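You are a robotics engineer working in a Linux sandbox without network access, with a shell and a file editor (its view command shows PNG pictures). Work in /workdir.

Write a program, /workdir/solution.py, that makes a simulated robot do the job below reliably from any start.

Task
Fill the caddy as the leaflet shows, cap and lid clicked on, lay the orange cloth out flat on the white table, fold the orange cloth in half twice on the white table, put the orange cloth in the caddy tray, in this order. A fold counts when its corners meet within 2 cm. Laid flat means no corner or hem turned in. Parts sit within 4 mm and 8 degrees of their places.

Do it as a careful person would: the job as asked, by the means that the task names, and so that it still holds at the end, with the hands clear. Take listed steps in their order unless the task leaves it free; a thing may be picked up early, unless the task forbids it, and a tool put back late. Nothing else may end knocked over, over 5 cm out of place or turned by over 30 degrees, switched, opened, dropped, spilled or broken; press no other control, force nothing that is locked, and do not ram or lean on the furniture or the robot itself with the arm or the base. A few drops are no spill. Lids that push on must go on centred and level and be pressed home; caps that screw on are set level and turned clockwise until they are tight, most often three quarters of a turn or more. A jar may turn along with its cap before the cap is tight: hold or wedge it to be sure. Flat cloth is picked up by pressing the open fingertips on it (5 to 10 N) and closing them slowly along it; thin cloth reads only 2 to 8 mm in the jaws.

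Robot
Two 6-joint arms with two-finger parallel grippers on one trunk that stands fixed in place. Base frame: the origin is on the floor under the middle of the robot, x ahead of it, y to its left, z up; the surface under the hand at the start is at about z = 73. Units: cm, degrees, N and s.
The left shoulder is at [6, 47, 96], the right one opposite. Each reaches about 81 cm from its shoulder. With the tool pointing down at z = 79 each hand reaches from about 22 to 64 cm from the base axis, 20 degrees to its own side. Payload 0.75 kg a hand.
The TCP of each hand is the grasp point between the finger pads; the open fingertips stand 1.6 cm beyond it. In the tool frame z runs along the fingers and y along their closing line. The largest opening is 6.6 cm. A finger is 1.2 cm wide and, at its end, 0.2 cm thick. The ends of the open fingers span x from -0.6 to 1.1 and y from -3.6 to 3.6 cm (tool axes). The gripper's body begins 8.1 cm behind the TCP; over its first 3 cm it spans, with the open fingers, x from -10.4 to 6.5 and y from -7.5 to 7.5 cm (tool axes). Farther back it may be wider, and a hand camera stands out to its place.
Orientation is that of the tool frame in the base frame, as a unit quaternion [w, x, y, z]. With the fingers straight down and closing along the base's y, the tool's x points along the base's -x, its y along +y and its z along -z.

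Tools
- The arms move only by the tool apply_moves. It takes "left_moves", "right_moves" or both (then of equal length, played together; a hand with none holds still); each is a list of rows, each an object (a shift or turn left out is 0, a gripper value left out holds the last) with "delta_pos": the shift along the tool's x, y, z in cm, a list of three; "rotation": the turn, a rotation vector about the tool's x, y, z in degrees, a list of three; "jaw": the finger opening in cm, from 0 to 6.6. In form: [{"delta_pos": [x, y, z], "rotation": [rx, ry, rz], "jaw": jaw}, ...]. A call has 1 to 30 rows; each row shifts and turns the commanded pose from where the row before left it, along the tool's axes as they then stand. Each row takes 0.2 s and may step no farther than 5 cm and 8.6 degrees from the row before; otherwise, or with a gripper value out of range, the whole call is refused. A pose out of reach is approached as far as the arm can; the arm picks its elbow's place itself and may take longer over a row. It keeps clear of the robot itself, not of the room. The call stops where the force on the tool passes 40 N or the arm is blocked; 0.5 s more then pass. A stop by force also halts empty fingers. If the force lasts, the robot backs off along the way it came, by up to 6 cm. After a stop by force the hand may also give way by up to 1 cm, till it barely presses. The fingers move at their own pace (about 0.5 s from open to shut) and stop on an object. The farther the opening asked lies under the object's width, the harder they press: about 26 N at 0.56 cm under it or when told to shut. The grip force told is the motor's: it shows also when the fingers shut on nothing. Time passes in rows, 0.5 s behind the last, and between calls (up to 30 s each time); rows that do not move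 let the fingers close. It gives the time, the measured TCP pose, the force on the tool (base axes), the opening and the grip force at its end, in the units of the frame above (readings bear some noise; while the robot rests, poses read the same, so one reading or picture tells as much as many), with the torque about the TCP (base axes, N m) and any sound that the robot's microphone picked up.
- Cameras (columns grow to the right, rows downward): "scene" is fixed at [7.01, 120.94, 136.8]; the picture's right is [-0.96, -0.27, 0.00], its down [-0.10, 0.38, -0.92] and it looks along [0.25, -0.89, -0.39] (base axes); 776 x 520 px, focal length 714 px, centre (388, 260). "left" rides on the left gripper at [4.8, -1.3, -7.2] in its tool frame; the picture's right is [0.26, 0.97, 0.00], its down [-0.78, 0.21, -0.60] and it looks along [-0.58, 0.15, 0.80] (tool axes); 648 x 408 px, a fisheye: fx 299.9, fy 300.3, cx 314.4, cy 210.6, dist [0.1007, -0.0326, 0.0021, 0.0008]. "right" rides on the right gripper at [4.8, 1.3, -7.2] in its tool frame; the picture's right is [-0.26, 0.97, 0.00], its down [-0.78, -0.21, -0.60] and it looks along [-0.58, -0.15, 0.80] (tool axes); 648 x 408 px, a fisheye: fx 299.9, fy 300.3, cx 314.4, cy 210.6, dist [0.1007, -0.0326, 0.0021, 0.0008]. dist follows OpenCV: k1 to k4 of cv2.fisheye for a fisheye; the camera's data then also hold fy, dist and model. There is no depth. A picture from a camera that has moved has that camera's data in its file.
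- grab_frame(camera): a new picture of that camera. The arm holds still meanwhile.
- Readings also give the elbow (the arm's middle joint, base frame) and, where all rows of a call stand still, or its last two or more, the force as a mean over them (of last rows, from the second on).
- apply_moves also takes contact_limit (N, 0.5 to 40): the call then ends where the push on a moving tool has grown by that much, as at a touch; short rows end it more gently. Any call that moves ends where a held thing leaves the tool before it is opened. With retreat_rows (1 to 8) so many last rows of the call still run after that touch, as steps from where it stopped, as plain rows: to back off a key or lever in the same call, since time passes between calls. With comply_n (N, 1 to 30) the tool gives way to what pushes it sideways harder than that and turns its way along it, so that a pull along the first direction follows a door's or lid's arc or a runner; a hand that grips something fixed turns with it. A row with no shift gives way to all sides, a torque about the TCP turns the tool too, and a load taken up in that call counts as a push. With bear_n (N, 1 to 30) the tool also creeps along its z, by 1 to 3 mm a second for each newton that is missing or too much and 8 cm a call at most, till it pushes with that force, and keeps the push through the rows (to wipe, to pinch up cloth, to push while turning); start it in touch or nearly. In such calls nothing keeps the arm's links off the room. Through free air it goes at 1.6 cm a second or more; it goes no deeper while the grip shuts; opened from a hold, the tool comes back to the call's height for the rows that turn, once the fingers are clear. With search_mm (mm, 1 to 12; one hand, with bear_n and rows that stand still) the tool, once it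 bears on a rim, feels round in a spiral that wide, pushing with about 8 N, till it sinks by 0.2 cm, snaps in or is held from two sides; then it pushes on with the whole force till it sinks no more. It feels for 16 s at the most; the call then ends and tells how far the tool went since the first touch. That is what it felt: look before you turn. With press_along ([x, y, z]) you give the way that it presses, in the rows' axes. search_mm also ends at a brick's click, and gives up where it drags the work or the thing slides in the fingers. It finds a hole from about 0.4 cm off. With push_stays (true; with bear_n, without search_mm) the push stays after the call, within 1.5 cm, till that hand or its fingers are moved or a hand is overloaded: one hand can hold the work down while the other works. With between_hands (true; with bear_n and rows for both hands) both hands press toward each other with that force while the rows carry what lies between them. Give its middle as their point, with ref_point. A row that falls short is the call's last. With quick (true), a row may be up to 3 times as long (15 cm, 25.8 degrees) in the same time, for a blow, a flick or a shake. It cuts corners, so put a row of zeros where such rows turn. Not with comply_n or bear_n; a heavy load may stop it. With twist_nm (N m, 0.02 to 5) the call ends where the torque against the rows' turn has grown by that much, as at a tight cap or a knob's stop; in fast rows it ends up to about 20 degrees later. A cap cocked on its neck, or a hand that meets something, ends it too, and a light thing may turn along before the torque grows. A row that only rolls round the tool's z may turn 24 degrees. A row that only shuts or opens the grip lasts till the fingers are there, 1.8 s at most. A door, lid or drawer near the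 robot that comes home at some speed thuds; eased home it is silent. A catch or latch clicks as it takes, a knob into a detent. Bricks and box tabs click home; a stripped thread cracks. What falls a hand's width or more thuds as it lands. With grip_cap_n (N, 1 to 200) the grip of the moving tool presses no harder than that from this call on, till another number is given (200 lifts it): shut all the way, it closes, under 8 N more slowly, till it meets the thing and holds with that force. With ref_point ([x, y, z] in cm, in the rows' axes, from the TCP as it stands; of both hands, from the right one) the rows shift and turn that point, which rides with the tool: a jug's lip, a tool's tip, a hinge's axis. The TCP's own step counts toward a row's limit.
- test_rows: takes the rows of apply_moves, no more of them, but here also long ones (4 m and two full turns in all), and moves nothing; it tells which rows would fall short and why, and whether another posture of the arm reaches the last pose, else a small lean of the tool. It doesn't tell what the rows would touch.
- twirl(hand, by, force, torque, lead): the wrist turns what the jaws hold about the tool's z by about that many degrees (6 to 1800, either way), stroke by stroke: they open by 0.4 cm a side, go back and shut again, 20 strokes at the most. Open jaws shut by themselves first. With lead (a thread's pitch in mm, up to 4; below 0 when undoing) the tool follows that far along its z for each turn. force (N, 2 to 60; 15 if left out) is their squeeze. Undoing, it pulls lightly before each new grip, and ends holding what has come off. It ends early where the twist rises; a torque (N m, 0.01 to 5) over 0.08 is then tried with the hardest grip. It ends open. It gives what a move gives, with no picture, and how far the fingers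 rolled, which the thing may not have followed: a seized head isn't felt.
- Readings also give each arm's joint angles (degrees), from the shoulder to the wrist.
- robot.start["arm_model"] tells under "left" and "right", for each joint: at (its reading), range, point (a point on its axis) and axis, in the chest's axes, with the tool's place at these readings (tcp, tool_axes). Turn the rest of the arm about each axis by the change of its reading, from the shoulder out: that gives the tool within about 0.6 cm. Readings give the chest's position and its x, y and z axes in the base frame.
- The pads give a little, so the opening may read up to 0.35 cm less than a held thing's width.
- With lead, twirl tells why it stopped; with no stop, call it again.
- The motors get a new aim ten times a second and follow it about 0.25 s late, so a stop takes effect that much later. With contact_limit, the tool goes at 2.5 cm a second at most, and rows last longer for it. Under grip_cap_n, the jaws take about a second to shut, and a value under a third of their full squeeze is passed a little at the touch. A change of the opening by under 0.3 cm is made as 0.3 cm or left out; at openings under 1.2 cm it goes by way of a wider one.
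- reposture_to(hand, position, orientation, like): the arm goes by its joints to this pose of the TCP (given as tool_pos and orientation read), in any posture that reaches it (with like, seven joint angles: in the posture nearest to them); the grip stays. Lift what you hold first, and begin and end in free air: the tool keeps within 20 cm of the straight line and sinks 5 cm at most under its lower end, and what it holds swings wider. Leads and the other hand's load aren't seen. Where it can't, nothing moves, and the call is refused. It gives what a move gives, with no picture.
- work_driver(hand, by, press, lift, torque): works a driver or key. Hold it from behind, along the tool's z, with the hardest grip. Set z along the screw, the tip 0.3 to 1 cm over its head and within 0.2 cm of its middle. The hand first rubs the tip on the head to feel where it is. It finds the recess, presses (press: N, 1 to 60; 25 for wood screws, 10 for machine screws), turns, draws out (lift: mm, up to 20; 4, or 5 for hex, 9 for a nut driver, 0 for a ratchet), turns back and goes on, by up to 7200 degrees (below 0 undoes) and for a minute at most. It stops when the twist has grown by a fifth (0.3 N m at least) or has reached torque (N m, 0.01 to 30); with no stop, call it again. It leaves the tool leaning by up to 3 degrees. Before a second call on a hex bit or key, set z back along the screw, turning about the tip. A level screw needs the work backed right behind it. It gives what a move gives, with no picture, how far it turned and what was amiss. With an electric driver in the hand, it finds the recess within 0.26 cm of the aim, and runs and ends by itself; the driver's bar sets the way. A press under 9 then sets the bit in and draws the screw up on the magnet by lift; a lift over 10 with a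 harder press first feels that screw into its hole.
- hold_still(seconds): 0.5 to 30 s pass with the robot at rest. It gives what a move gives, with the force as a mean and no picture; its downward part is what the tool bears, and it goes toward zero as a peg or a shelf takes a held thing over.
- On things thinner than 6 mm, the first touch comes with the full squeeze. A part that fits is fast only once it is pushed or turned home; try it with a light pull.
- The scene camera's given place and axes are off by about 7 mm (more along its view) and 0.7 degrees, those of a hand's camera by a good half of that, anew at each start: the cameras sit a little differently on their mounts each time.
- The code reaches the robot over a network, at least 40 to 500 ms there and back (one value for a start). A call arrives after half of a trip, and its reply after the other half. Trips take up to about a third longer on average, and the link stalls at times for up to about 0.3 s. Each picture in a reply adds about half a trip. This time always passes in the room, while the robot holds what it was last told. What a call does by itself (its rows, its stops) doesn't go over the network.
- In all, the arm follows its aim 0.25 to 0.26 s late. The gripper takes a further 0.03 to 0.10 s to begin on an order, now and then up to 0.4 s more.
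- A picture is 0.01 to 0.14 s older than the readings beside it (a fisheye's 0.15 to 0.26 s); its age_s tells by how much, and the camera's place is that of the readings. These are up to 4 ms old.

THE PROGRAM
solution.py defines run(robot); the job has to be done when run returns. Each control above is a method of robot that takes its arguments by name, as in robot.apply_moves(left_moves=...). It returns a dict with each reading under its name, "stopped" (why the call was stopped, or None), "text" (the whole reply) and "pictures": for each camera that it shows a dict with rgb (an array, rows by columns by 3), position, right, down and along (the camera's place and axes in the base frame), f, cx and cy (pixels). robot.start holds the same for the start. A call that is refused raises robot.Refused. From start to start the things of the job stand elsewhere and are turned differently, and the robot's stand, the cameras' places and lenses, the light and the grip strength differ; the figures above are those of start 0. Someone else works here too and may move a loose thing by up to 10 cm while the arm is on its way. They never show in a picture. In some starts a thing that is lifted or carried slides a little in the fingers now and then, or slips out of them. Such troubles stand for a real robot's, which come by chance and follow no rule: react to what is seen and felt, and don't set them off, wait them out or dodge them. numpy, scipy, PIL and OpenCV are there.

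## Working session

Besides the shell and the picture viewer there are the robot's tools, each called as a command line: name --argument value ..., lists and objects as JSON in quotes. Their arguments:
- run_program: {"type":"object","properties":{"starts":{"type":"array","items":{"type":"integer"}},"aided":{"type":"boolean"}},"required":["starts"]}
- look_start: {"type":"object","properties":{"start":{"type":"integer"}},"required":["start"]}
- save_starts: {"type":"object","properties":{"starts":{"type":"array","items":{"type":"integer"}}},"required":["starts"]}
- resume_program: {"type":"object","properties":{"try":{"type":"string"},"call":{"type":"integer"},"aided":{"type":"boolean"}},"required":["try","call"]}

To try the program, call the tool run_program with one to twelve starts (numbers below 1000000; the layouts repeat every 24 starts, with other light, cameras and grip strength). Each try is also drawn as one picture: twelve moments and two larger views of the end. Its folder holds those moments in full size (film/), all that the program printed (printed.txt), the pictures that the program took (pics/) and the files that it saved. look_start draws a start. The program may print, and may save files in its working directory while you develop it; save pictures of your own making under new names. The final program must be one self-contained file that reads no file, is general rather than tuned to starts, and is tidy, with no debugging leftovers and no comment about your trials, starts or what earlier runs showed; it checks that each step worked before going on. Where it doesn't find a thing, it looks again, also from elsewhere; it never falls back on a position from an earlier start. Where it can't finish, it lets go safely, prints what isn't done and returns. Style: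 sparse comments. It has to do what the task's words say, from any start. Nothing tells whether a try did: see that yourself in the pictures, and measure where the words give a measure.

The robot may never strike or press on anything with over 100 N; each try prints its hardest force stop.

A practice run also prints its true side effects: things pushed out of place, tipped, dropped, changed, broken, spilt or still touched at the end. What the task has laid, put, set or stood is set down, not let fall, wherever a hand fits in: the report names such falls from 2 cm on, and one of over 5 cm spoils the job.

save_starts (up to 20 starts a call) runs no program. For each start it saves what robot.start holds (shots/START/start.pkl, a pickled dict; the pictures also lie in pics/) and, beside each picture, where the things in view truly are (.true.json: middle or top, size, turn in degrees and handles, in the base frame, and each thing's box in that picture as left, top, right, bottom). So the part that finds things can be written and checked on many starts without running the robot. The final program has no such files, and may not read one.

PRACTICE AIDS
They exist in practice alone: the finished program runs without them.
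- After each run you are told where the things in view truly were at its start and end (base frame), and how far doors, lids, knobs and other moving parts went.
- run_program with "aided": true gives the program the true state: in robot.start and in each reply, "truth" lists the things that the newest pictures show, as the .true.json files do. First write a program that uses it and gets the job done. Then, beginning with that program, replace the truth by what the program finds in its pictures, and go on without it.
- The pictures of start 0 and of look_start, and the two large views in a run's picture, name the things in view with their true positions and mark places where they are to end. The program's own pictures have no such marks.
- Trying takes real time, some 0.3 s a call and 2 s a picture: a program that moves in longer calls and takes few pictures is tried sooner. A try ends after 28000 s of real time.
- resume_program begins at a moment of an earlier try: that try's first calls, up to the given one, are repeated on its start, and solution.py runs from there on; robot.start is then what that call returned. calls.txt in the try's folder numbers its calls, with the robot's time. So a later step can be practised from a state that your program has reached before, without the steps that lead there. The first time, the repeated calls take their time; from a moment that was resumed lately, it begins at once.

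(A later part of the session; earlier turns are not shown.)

```bash
cd /workdir; cat src/c_models.py; cat src/a_core.py
```

```text
# ---------------------------------------------------------------- the hand as its camera sees it

PAD = vec(0.33, 0.0, 1.66)
BLADE = [(0.83, 0, 1.66), (0.83, 0.22, 1.66), (-0.16, 0, 1.66), (-0.16, 0.22, 1.66), (1.48, 1.55, -1.5),
         (-1.81, 0.46, -3), (2.06, 2.72, -4.3), (2.06, 0.8, -4.3), (-3, 0.9, -6.4), (0, 0.9, -7), (0, 3, -7)]
KNUCKLE = [(x, y, z) for y in (0.6, 2.9) for x, z in
           ((2.1, -4.3), (2.6, -4.4), (2.9, -4.75), (3.0, -5.2), (2.9, -5.6), (2.1, -8), (1, -7.5), (1.3, -4.8))]


class Mount:
    """Where a hand's camera sits in the tool frame, measured on the fingers in its picture."""

    def __init__(self, side):
        s = 1 if side == 'left' else -1
        self.told_p = vec(4.84, -1.27 * s, -7.25)
        self.told_R = turn([0, 0, -14.94 * s]) @ np.array([[0, -0.8013, -0.5982], [1, 0, 0], [0, -0.5982, 0.8013]])
        self.told_R = Rotation.from_matrix(self.told_R).as_matrix()
        self.p, self.R, self.share = self.told_p, self.told_R, 0.6

    def measure(self, view, gap):
        pairs, signs = [], []
        for s in (-1, 1):
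            a, a2, b, _, d, c = (np.array(BLADE[:6]) + [0, gap / 2, 0]) * [1, s, 1]
            for piece in (segment(a, b, 0.1)[1:-1], segment(b, c, 0.25)[1:], segment(d, a2, 0.18)[:-1]):
                pairs.append(piece)
                signs += [-s] * len(piece)
        pairs, signs = np.concatenate(pairs), np.array(signs)

        def place(x):
            return view.image_of((pairs - self.told_p - x[:3]) @ (turn(x[3:]) @ self.told_R))

        def contrast(x):
            q = place(x)
            n = 3 * normals_of(q) * signs[:, None]
            return np.clip(sample(shade, q[:, 0] + n) - sample(shade, q[:, 0] - n), -0.2, 0.8).mean()

        shade, span = np.log(view.grey + 8), np.arange(-1.0, 1.01, 0.1)
        first = max((vec(dx, dy, dz, 0, 0, 0) for dx in span for dy in span for dz in (-0.5, 0, 0.5)), key=contrast)
        x, share, _ = fit_edges(view.grey, lambda x: (signs, place), first, (np.zeros(6), [0.3] * 6), (8, 5, 3, 2), 8)
        if share > self.share:
            self.p, self.R, self.share = self.told_p + x[:3], turn(x[3:]) @ self.told_R, share

    def fingers(self, view, gap):
        mask = np.zeros(view.grey.shape, np.uint8)
        for s in (-1, 1):
            for body in (BLADE, KNUCKLE):
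                corners = (np.array(body) + [0, gap / 2, 0]) * [1, s, 1]
                points = (corners[:, None] + corners[None]).reshape(-1, 3) / 2
                cv2.fillConvexPoly(mask, cv2.convexHull(np.int32(view.image_of((points - self.p) @ self.R))), 1)
        return cv2.dilate(mask, np.ones((7, 7), np.uint8)) > 0


# ---------------------------------------------------------------- the caddy (origin: under the tray's middle)

FAR = 24


class Caddy:
    HALF, WALL, HEIGHT, FLOOR, END = 9.43, 0.45, 2.17, 0.5, 15.18
    SOCKETS = {'tin': (12.28, -5.8, 2.23, 2.67, 1.7), 'brush': (12.28, 0.0, 0.68, 1.12, 3.6),
               'spray': (12.28, 5.97, 1.62, 2.05, 3.6)}

    def __init__(self, xy=(0, 0), yaw=0.0):
        self.origin, self.R = at(xy, TABLE), turn([0, 0, yaw])
        h, i = self.HALF, self.HALF - self.WALL
        self.boxes = [((-h, -h, 0), (h, h, self.FLOOR), 0.36), ((h, -h, 0), (self.END, h, self.FLOOR), 0.3)]
        for lo, hi in (((-h, -h), (-i, h)), ((i, -h), (h, h)), ((-h, -h), (h, -i)), ((-h, i), (h, h))):
            self.boxes.append(((*lo, 0), (*hi, self.HEIGHT), 0.42))
        pieces = []
        for half in (h, i):
            corners = [(-half, -half), (half, -half), (half, half), (-half, half)]
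            pieces += [segment(at(corners[k - 1], self.HEIGHT), at(corners[k], self.HEIGHT), 0.45) for k in range(4)]
        plate = [(h, -h), (self.END, -h), (self.END, h), (h, h)]
        pieces += [segment(at(plate[k], self.FLOOR), at(plate[k + 1], self.FLOOR), 0.45) for k in range(3)]
        foot = [(self.END, h), (-h, h), (-h, -h), (self.END, -h)]
        pieces += [segment(at(foot[k], 0.02), at(foot[k + 1], 0.02), 0.45) for k in range(3)]
        for x, y, inner, outer, top in self.SOCKETS.values():
            pieces += [arc(vec(x, y, top), r, n=int(16 + 12 * r)) for r in (inner, outer)]
        self.pairs = np.concatenate(pieces)

    @property
    def yaw(self):
        return heading(self.R[:, 0])

    def world(self, points):
        return self.origin + np.asarray(points, float) @ self.R.T

    def local(self, points):
        return (np.asarray(points, float) - self.origin) @ self.R

    def place_of(self, part, height):
        return self.world([*self.SOCKETS[part.socket][:2], height])

    def cast(self, eye, rays):
        """Range and rough brightness of what each ray meets."""
        far, shade = np.full(len(rays), 1e3), np.ones(len(rays))

        def meet(t, valid, value):
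            nearer = valid & (t > 0) & (t < far)
            far[nearer] = t[nearer]
            shade[nearer] = np.broadcast_to(value, t.shape)[nearer]

        rays = np.where(np.abs(rays) < 1e-9, 1e-9, rays)
        for lo, hi, top_shade in self.boxes:
            a, b = (np.array(lo) - eye) / rays, (np.array(hi) - eye) / rays
            enter = np.minimum(a, b)
            meet(enter.max(1), enter.max(1) < np.maximum(a, b).min(1), np.where(enter.argmax(1) == 2, top_shade, 0.2))
        for x, y, inner, outer, top in self.SOCKETS.values():
            o, d = eye[:2] - (x, y), rays[:, :2]
            t = (top - eye[2]) / rays[:, 2]
            r = np.linalg.norm(o + d * t[:, None], axis=1)
            meet(t, (r > inner) & (r < outer), 0.42)
            dd, od = (d * d).sum(1), d @ o
            for radius, sign in ((outer, -1), (inner, 1)):
                root = od ** 2 - dd * (o @ o - radius ** 2)
                t = (-od + sign * np.sqrt(np.abs(root))) / dd
                z = eye[2] + t * rays[:, 2]
                meet(t, (root > 0) & (z > 0) & (z < top), 0.2)
        return far, shade

    def edges_seen(self, view):
        """Indices of the edge points in view, and whether each gets brighter or darker along its normal."""
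        q = view.pixels(self.world(self.pairs))
        eye, n = self.local(view.p), normals_of(q)
        to_points = self.pairs[:, 0] - eye
        reach = np.linalg.norm(to_points, axis=1)
        shown = (self.cast(eye, to_points / reach[:, None])[0] > reach - 0.15) & view.sees(q[:, 0])
        before, after = (self.cast(eye, view.rays(q[:, 0] + s * n) @ self.R)[1] for s in (-1.0, 1.0))
        keep = np.flatnonzero(shown & (np.abs(after - before) > np.where(reach < FAR, 0.1, 0.4)))
        return keep, np.sign(after - before)[keep]

    def locate(self, view, slack, tilt=1.0, guesses=1):
        """Moves the view's pose till the caddy's edges fit.

        Gives the share of the edge points that fit, and their number.
        """
        R0, p0, pivot = view.R, view.p, view.reading[0]
        points = self.world(self.pairs)

        def placed(x):
            E = turn(x[3:])
            return E @ R0, pivot + E @ (p0 - pivot) + x[:3]

        def image(x, keep):
            R, p = placed(x)
            return view.image_of((points[keep] - p) @ R)

        def edges(x):
            view.R, view.p = placed(x)
            keep, signs = self.edges_seen(view)
            return signs, lambda x: image(x, keep)

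        keep, signs = (a[::2] for a in self.edges_seen(view))
        if len(keep) < 20:
            return 0.0, 0
        shade = np.log(view.grey + 10)
        slopes = np.dstack([np.clip(cv2.Sobel(shade, -1, *d) / 4, -0.15, 0.15) for d in ((1, 0), (0, 1))])
        slopes = cv2.GaussianBlur(slopes * view.clear[..., None], (0, 0), 0.8)
        span = np.arange(-slack, slack + 0.01, max(0.08, slack / 16))
        shifts = np.stack(np.meshgrid(span, span), -1).reshape(-1, 2)
        tips = [(0, 0)] + [tuple(tilt * toward(a)) for a in range(0, 360, 60) if guesses > 1]
        starts = []
        for tip in tips:
            for dz in np.linspace(-0.5, 0.5, 3) * slack:
                for spin in np.linspace(-2, 2, 3 if tilt < 2 else 5) * tilt:
                    x = vec(0, 0, dz, *tip, spin)
                    q = image(x, keep)
                    drift = np.stack([(image(x + 0.1 * e, keep) - q)[:, 0] / 0.1 for e in np.eye(6)[:2]])
                    met = sample(slopes, q[:, 0] + np.tensordot(shifts, drift, 1), cv2.INTER_NEAREST)
                    score = (met * (normals_of(q) * signs[:, None])).sum((1, 2))
                    starts.append((score.max(), x + np.r_[shifts[score.argmax()], 0, 0, 0, 0]))
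        starts = [x for _, x in sorted(starts, key=lambda s: -s[0])[:guesses + 1]] + [np.zeros(6)]
        spread, root = vec(slack, slack, 0.6 * slack, tilt, tilt, tilt), np.sqrt(view.grey)
        fits = [fit_edges(root, edges, x, (np.zeros(6), spread), (7, 5, 4, 3, 2, 2), 0.15) for x in starts]
        x, share, count = max(fits, key=lambda fit: fit[2] - 2.5 * norm(fit[0] / spread) ** 2)
        view.R, view.p = placed(x)
        return share, count

    def seen_in(self, view, slack, tilt, guesses=1):
        """The caddy where a view shows it, or None if it is not near its place."""
        R, p, seen = view.R, view.p, Caddy(self.origin, self.yaw)
        share, count = seen.locate(view, slack, tilt, guesses)
        E = R @ view.R.T
        seen.origin, seen.R, seen.share, seen.count = p + E @ (seen.origin - view.p), E @ seen.R, share, count
        view.R, view.p = R, p
        return seen if share > 0.45 and count > 50 else None

    @classmethod
    def guess(cls, view):
        """The dark oblong on the light table that looks most like the caddy."""
        cell = 0.5
        grid = np.stack(np.meshgrid(np.arange(15, 85, cell), np.arange(-75, 60, cell), indexing='ij'), -1)
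        px = view.pixels(np.dstack([grid, np.full(grid.shape[:2], TABLE + 1.5)]))
        dark = np.where(sample(view.hsv[..., 2], px) < 0.52, 1.0, -1.0) * view.sees(px)
        offsets = np.stack(np.meshgrid(*[np.arange(-22, 22.1, cell)] * 2, indexing='ij'), -1)
        middle, best = vec((cls.END - cls.HALF) / 2, 0), (-1e9, None)
        for yaw in range(-40, 41, 8):
            spin = turn([0, 0, yaw])[:2, :2]
            outside = (np.abs(offsets @ spin - middle) - vec((cls.END + cls.HALF) / 2, cls.HALF)).max(-1)
            score = cv2.filter2D(dark, -1, (outside < 0) - 2.0 * ((outside > 0.5) & (outside < 3)),
                                 borderType=cv2.BORDER_CONSTANT)
            if score.max() > best[0]:
                best = (score.max(), (grid.reshape(-1, 2)[score.argmax()], yaw))
        return cls(*best[1])


# ---------------------------------------------------------------- the round parts

def frame_along(axis):
    side = unit(np.cross(vec(0.1, 1, 0), axis))
    return np.column_stack([side, np.cross(axis, side), axis])


class Part:
    """A round part, known by its coloured bands: (colour, radius, from, to, coloured on top too)."""

    def __init__(self, name, radius, height, grip, bands, socket, entry, seat, foot=0.0, hidden=0.0):
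        """grip: the fingertips' height on it; entry and seat: its height as it enters its place, and in it."""
        self.name, self.radius, self.height, self.grip, self.bands = name, radius, height, grip, bands
        self.socket, self.entry, self.seat, self.foot, self.hidden = socket, entry, seat, foot, hidden
        self.opening = min(6.6, 2 * radius + 2.6)
        self.base, self.placed = None, False

    def shown(self, hidden):
        return [(colour, r, max(low, hidden), high, solid) for colour, r, low, high, solid in self.bands]

    def balls(self):
        r = max(self.radius, 0.9)
        if self.height < 2 * r:
            return [(*(self.base + at((r - 0.6) * toward(a), self.height - 0.6)), 0.7) for a in range(0, 360, 30)]
        return [(*(self.base + z * UP), r) for z in np.linspace(r, self.height - 0.7 * r, 8)]

    def hide(self, view, base, axis, low=0.0):
        ends = [arc(z * UP, self.radius + 0.15, n=16)[:, 0] for z in np.linspace(low, self.height, 4)]
        hull = cv2.convexHull(np.int32(view.pixels(base + np.concatenate(ends) @ frame_along(axis).T)))
        view.clear = view.clear & (cv2.fillConvexPoly(np.zeros(view.grey.shape, np.uint8), hull, 1) == 0)

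    @staticmethod
    def outline(band, base, axis, eye):
        _, r, low, high, solid = band
        F = frame_along(axis)
        eye = (eye - base) @ F
        mid, half = math.atan2(eye[1], eye[0]), math.acos(min(1.0, r / max(norm(eye[:2]), 1e-6)))
        sides = [[vec(r * math.cos(a), r * math.sin(a), z) for z in (low, high)] for a in (mid + half, mid - half)]
        n = int(8 + 8 * r)
        pieces = [arc(low * UP, r, mid - half, mid + half, n)]
        if high > low:
            pieces.append(segment(*sides[0], 0.25))
        pieces.append(arc(high * UP, r, mid + half, mid - half + 2 * math.pi * solid, n + n // 2 * solid))
        if high > low:
            pieces.append(segment(*sides[1][::-1], 0.25))
        return np.concatenate(pieces)

    def drawn(self, view, band, base, axis):
        return view.pixels(base + self.outline(band, base, axis, view.p) @ frame_along(axis).T)

    def match(self, view, mask, base, axis=UP, band=None):
        """Pixels where the colour is as foreseen, and pixels where it is or should be."""
        q = self.drawn(view, band or self.shown(self.hidden)[0], base, axis)[:, 0]
        pad = int(3 + 0.15 * np.ptp(q, axis=0).min())
        lo = np.maximum(q.min(0).astype(int) - pad, 0)
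        hi = np.minimum(q.max(0).astype(int) + pad + 1, mask.shape[::-1])
        if (hi - lo).min() < 2:
            return 0, 0
        window = np.s_[lo[1]:hi[1], lo[0]:hi[0]]
        shape = np.zeros(mask[window].shape, np.uint8)
        cv2.fillPoly(shape, [np.int32((q - lo) * 8)], 1, 8, 3)
        around = (cv2.dilate(shape, np.ones((2 * pad + 1,) * 2, np.uint8)) > 0) & view.clear[window]
        return int((mask[window] & around & (shape > 0)).sum()), int(((mask[window] | (shape > 0)) & around).sum())

    def fit(self, view, base, axis, spread, frame=np.eye(3), bands=None):
        """Fits the part near a given pose. spread: how far it may shift and turn about the frame's axes.

        Gives its base, its axis and the share of its outline that fits.
        """
        bands, spread = bands or self.shown(self.hidden), np.asarray(spread, float)
        middle = (bands[0][2] + bands[0][3]) / 2
        pivot, rows = base + middle * axis, view.grey.shape[0]
        mask = view.mask(bands[0][0])

        def placed(x):
            new_axis = turn(frame @ x[3:]) @ axis
            return pivot + frame @ x[:3] - middle * new_axis, new_axis

        def overlap(x):
            both, either = self.match(view, mask, *placed(x), bands[0])
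            return both / (either + 20) - 0.004 * ((x / spread) ** 2).sum()

        def edges(x):
            at_base, at_axis = placed(x)
            pairs = [self.outline(band, at_base, at_axis, view.p) for band in bands]
            layer = np.concatenate([np.full(len(p), k * rows) for k, p in enumerate(pairs)])
            pairs = np.concatenate(pairs)

            def image(x):
                b, a = placed(x)
                return view.pixels(b + pairs @ frame_along(a).T)

            keep = view.sees(image(x)[:, 0])
            return np.ones(keep.sum()), lambda x: (image(x) + layer[:, None, None] * vec(0, 1))[keep]

        x = np.zeros(6)
        best = overlap(x)
        for size in (1.0, 0.5, 0.25, 0.12):
            for _ in range(5):
                steps = [x + s * size * spread * e for e in np.eye(6)[spread > 0.11] for s in (-1, 1)]
                scores = [overlap(step) for step in steps]
                if max(scores) <= best:
                    break
                best, x = max(scores), steps[int(np.argmax(scores))]
        layers = []
        for band in bands:
            tint = view.tint(band[0])
            shown = tint[view.mask(band[0])] if band[0] in COLOURS else np.zeros(0)
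            layers.append(np.tanh(tint / (0.6 * np.median(shown) if len(shown) > 30 else 0.3)))
        x, share, count = fit_edges(np.vstack(layers), edges, x, (np.zeros(6), spread), (8, 6, 4, 3, 2), 0.06)
        return *placed(x), share if count >= 12 else 0.0

    def find(self, views, allowed):
        """Where the part stands on the table, by all views together, or None."""
        colour, r, low, high, _ = self.shown(self.hidden)[0]
        masks = [view.mask(colour) & view.clear for view in views]
        best = (0.0, None)
        for view, mask in zip(views, masks):
            joined = cv2.morphologyEx(mask.view(np.uint8), cv2.MORPH_CLOSE, np.ones((3, 3), np.uint8))
            _, _, stats, middles = cv2.connectedComponentsWithStats(joined)
            for area, middle in zip(stats[1:, 4], middles[1:]):
                base = at(view.on_level(middle, TABLE + self.foot + (low + high) / 2), TABLE + self.foot)
                if area < 25 or not allowed(base):
                    continue
                base, _, share = self.fit(view, base, UP, [0.8, 0.8, 0.1, 0.1, 0.1, 0.1])
                both, either = self.match(view, mask, base)
                score = both / (either + 40) * (0.5 + share)
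                if score < 0.45:
                    continue
                for other, other_mask in zip(views, masks):
                    if other is not view:
                        near = [self.match(other, other_mask, base + 0.7 * vec(i, j, 0))
                                for i in (-1, 0, 1) for j in (-1, 0, 1)]
                        both, either = max(near, key=lambda m: m[0] / (m[1] + 40))
                        score += 0.5 * (both - 0.35 * either) / (either + 100)
                if score > max(best[0], 0.45):
                    best = (score, base)
        return best[1]


def make_parts():
    """The parts in the leaflet's order."""
    return [Part('tin', 2.15, 3.7, 1.9, [('yellow', 1.94, 3.7, 3.7, True), ('purple', 2.29, 1.3, 2.95, False)], 'tin', 1.7, 0.55),
            Part('lid', 2.4, 1.3, 0.35, [('purple', 2.4, 0.0, 1.3, True)], 'tin', 4.25, 3.45),
            Part('brush', 0.65, 11.0, 4.6, [('red', 0.68, 0.1, 6.97, False)], 'brush', 3.6, 0.55, foot=0.6, hidden=1.8),
            Part('spray', 1.55, 9.6, 4.4, [('blue', 1.67, 3.78, 6.9, False)], 'spray', 3.6, 0.55),
            Part('cap', 1.5, 3.0, 0.9, [('blue', 1.5, 0.0, 3.0, True)], 'spray', 10.15, 7.9)]
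import collections
import itertools
import math

import cv2
import numpy as np
from scipy import ndimage
from scipy.optimize import least_squares
from scipy.spatial.transform import Rotation

UP = np.array([0.0, 0.0, 1.0])
TABLE = 73.0
UPPER_ARM, FOREARM, HAND, LOWEST_RISE = 30.59, 30.0, 19.97, 8.7


class Trouble(Exception):
    """A step that cannot be finished."""


def vec(*a):
    return np.array(a, float)


def norm(v):
    return float(np.linalg.norm(v))


def unit(v):
    return np.asarray(v, float) / max(norm(v), 1e-9)


def capped(v, length):
    return unit(v) * min(norm(v), length)


def at(xy, z):
    return vec(xy[0], xy[1], z)


def wrap(a, period=360.0):
    return (a + period / 2) % period - period / 2


def heading(v):
    return math.degrees(math.atan2(v[1], v[0]))


def toward(angle):
    return vec(math.cos(math.radians(angle)), math.sin(math.radians(angle)))


def turn(rotvec_deg):
    return Rotation.from_rotvec(np.radians(rotvec_deg)).as_matrix()


def turn_of(matrix):
    return np.degrees(Rotation.from_matrix(matrix).as_rotvec())


def tipped(tilt):
    return turn([tilt[1], -tilt[0], 0])


def attitude(yaw, tilt=(0, 0)):
    """Tool axes. The camera looks toward yaw; the fingers are tipped toward tilt, by its length in degrees."""
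    return tipped(tilt) @ turn([0, 0, yaw]) @ np.diag([-1.0, 1.0, -1.0])


def angles_of(R):
    tilt = math.degrees(math.acos(np.clip(-R[2, 2], -1, 1))) * unit(R[:2, 2])
    return heading(-(tipped(tilt).T @ R)[:, 0]), tilt


def pose(p, yaw, tilt=(0, 0)):
    """A hand's pose as six numbers that may be interpolated."""
    return np.r_[p, yaw, tilt].astype(float)


def axes(q):
    return attitude(q[3], q[4:])
```

```bash
cd /workdir && wc -l src/*.py && cat mk.sh && cat src/a_core.py src/b_view.py
```

```text
    80 src/a_core.py
   135 src/b_view.py
   355 src/c_models.py
   310 src/d_arm.py
   150 src/e_cell.py
   137 src/f_sheet.py
   483 src/g_cloth.py
   157 src/h_fold.py
   317 src/i_fill.py
  2124 total
#!/bin/bash
# usage: mk.sh file...  -> solution.py
cd /workdir; cat "$@" > solution.py; python3 -m py_compile solution.py && rm -rf __pycache__ && wc -l solution.py
import collections
import itertools
import math

import cv2
import numpy as np
from scipy import ndimage
from scipy.optimize import least_squares
from scipy.spatial.transform import Rotation

UP = np.array([0.0, 0.0, 1.0])
TABLE = 73.0
UPPER_ARM, FOREARM, HAND, LOWEST_RISE = 30.59, 30.0, 19.97, 8.7


class Trouble(Exception):
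    """A step that cannot be finished."""


def vec(*a):
    return np.array(a, float)


def norm(v):
    return float(np.linalg.norm(v))


def unit(v):
    return np.asarray(v, float) / max(norm(v), 1e-9)


def capped(v, length):
    return unit(v) * min(norm(v), length)


def at(xy, z):
    return vec(xy[0], xy[1], z)


def wrap(a, period=360.0):
    return (a + period / 2) % period - period / 2


def heading(v):
    return math.degrees(math.atan2(v[1], v[0]))


def toward(angle):
    return vec(math.cos(math.radians(angle)), math.sin(math.radians(angle)))


def turn(rotvec_deg):
    return Rotation.from_rotvec(np.radians(rotvec_deg)).as_matrix()


def turn_of(matrix):
    return np.degrees(Rotation.from_matrix(matrix).as_rotvec())


def tipped(tilt):
    return turn([tilt[1], -tilt[0], 0])


def attitude(yaw, tilt=(0, 0)):
    """Tool axes. The camera looks toward yaw; the fingers are tipped toward tilt, by its length in degrees."""
    return tipped(tilt) @ turn([0, 0, yaw]) @ np.diag([-1.0, 1.0, -1.0])


def angles_of(R):
    tilt = math.degrees(math.acos(np.clip(-R[2, 2], -1, 1))) * unit(R[:2, 2])
    return heading(-(tipped(tilt).T @ R)[:, 0]), tilt


def pose(p, yaw, tilt=(0, 0)):
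    """A hand's pose as six numbers that may be interpolated."""
    return np.r_[p, yaw, tilt].astype(float)


def axes(q):
    return attitude(q[3], q[4:])


# ---------------------------------------------------------------- pictures

COLOURS = {'red': (3, 9, 0.35), 'orange': (23.5, 9, 0.33), 'yellow': (52, 8, 0.45), 'blue': (209, 12, 0.33),
           'purple': (275, 20, 0.25)}  # hue, its tolerance, least saturation


class View:
    """A picture and the pose of the camera that took it."""

    def __init__(self, picture):
        self.rgb = cv2.GaussianBlur(np.asarray(picture['rgb'], np.float32), (0, 0), 0.8)
        self.grey = self.rgb.mean(2)
        u, _, vt = np.linalg.svd(np.column_stack([picture['right'], picture['down'], picture['along']]))
        self.R, self.p = u @ vt, vec(*picture['position'])
        self.focal = vec(picture['f'], picture.get('fy', picture['f']))
        self.centre = vec(picture['cx'], picture['cy'])
        self.angle = np.linspace(0, 1.5, 600)
        if picture.get('model') == 'fisheye':
            self.radius = self.angle * np.polyval(np.r_[np.ravel(picture['dist'])[::-1], 1], self.angle ** 2)
        else:
            self.radius = np.tan(self.angle)
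        rows, cols = np.indices(self.grey.shape)
        self.clear = np.hypot((cols - self.centre[0]) / self.focal[0], (rows - self.centre[1]) / self.focal[1]) < 1.08
        self.clear[:2] = self.clear[-2:] = self.clear[:, :2] = self.clear[:, -2:] = False
        px = self.rgb[::4, ::4][self.clear[::4, ::4]]
        plain = np.ptp(px, axis=1) < 0.35 * px.max(1) + 1
        px = px[plain] if plain.sum() > 200 else px
        self.white = np.median(px[px.mean(1) >= np.percentile(px.mean(1), 70)], 0) + 1
        self.hsv = cv2.cvtColor((self.rgb / self.white).astype(np.float32), cv2.COLOR_RGB2HSV)

    def tint(self, colour):
        """How strongly each pixel shows a colour."""
        if colour == 'white':
            return 0.5 * (1 - self.hsv[..., 1]) * self.hsv[..., 2]
        hue, tolerance, _ = COLOURS[colour]
        off = np.abs(wrap(self.hsv[..., 0] - hue)) / tolerance
        return self.hsv[..., 1] * self.hsv[..., 2] * np.clip(2 - off, 0, 1)

    def mask(self, colour):
        hue, tolerance, least = COLOURS[colour]
        h, s, v = np.moveaxis(self.hsv, -1, 0)
        return (np.abs(wrap(h - hue)) < tolerance) & (s > least) & (s * v > 0.07)

    def image_of(self, local):
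        r = np.hypot(local[..., 0], local[..., 1]) + 1e-9
        scale = np.interp(np.arctan2(r, local[..., 2]), self.angle, self.radius) / r
        return self.centre + self.focal * local[..., :2] * scale[..., None]

    def pixels(self, points):
        return self.image_of((np.asarray(points, float) - self.p) @ self.R)

    def rays(self, pixels):
        q = (np.asarray(pixels, float) - self.centre) / self.focal
        r = np.hypot(q[..., 0], q[..., 1]) + 1e-9
        angle = np.interp(r, self.radius, self.angle)
        return np.concatenate([q * (np.sin(angle) / r)[..., None], np.cos(angle)[..., None]], -1) @ self.R.T

    def on_level(self, pixels, z):
        d = self.rays(pixels)
        return self.p + d * ((z - self.p[2]) / np.minimum(d[..., 2], -1e-3))[..., None]

    def sees(self, pixels):
        return sample(self.clear.view(np.uint8), pixels, cv2.INTER_NEAREST) > 0


def sample(image, pixels, mode=cv2.INTER_LINEAR):
    q = np.asarray(pixels, np.float32)
    flat = q.reshape(-1, 2)
    padded = np.zeros((max(1, -(-len(flat) // 256)) * 256, 2), np.float32)
    padded[:len(flat)] = flat
    out = cv2.remap(image, padded.reshape(-1, 256, 2), None, mode)
    return out.reshape(-1, *image.shape[2:])[:len(flat)].reshape(q.shape[:-1] + image.shape[2:])


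def segment(a, b, step):
    """Points along a line, each with a close neighbour that gives its direction."""
    a, b = np.asarray(a, float), np.asarray(b, float)
    n = max(2, int(norm(b - a) / step))
    points = a + np.outer((np.arange(n) + 0.5) / n, b - a)
    return np.stack([points, points + 0.01 * unit(b - a)], 1)


def arc(centre, radius, start=0.0, end=2 * math.pi, n=48):
    a = (start + (end - start) * (np.arange(n) + 0.5) / n)[:, None] + vec(0, 0.01 * np.sign(end - start))
    return centre + radius * np.stack([np.cos(a), np.sin(a), 0 * a], -1)


def normals_of(pairs):
    t = pairs[:, 1] - pairs[:, 0]
    return np.column_stack([t[:, 1], -t[:, 0]]) / (np.linalg.norm(t, axis=1, keepdims=True) + 1e-12)


def nearest_edges(image, pixels, normals, signs, reach, least):
    """Offset along each normal to the best step of the given sign, and whether there is one."""
    steps = np.arange(-reach - 2, reach + 3)
    profile = sample(image, pixels[:, None] + steps[None, :, None] * normals[:, None])
    slope = (profile[:, 2:] - profile[:, :-2]) * np.reshape(signs, (-1, 1))
    left, mid, right = slope[:, :-2], slope[:, 1:-1], slope[:, 2:]
    steps = steps[2:-2]
    peaks = np.where((mid >= left) & (mid > right) & (mid > least), np.sqrt(np.abs(mid)), 0)
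    peaks = peaks * np.exp(-0.5 * (steps / (0.6 * reach + 0.5)) ** 2)
    k, rows = peaks.argmax(1), np.arange(len(pixels))
    a, b, c = left[rows, k], mid[rows, k], right[rows, k]
    return steps[k] + np.clip(0.5 * (c - a) / np.maximum(2 * b - a - c, 1e-6), -0.5, 0.5), peaks[rows, k] > 0


def fit_edges(image, edges, x, prior, reaches, least):
    """Fits parameters x so that a model's edges lie on the picture's.

    edges(x) gives the signs of the edges in view and a function from parameters to their pixel pairs.
    prior is (mean, spread) of x. Gives x, the share of edge points that fit, and their number.
    """
    x = np.array(x, float)
    mean, spread = (np.asarray(a, float) for a in prior)
    share, count = 0.0, 0
    for reach in reaches:
        signs, place = edges(x)
        if len(signs) < 8:
            return x, 0.0, 0
        pairs = place(x)
        base, normals = pairs[:, 0], normals_of(pairs)
        offset, found = nearest_edges(image, base, normals, signs, reach, least)
        jac = np.column_stack([((place(x + 1e-3 * e)[:, 0] - base) * normals).sum(1) / 1e-3 for e in np.eye(len(x))])
        step, miss = np.zeros(len(x)), offset
        for width in (reach, 0.5 * reach, 0.3 * reach, 0.2 * reach + 0.2):
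            w = found / (1 + (miss / width) ** 2) ** 2 / (0.15 * reach + 0.7) ** 2
            step = np.linalg.solve(jac.T @ (w[:, None] * jac) + np.diag(spread ** -2),
                                   jac.T @ (w * offset) + (mean - x) * spread ** -2)
            miss = offset - jac @ step
        x = x + step
        count = int((found & (np.abs(miss) < 1.2)).sum())
        share = count / len(signs)
    return x, share, count
```

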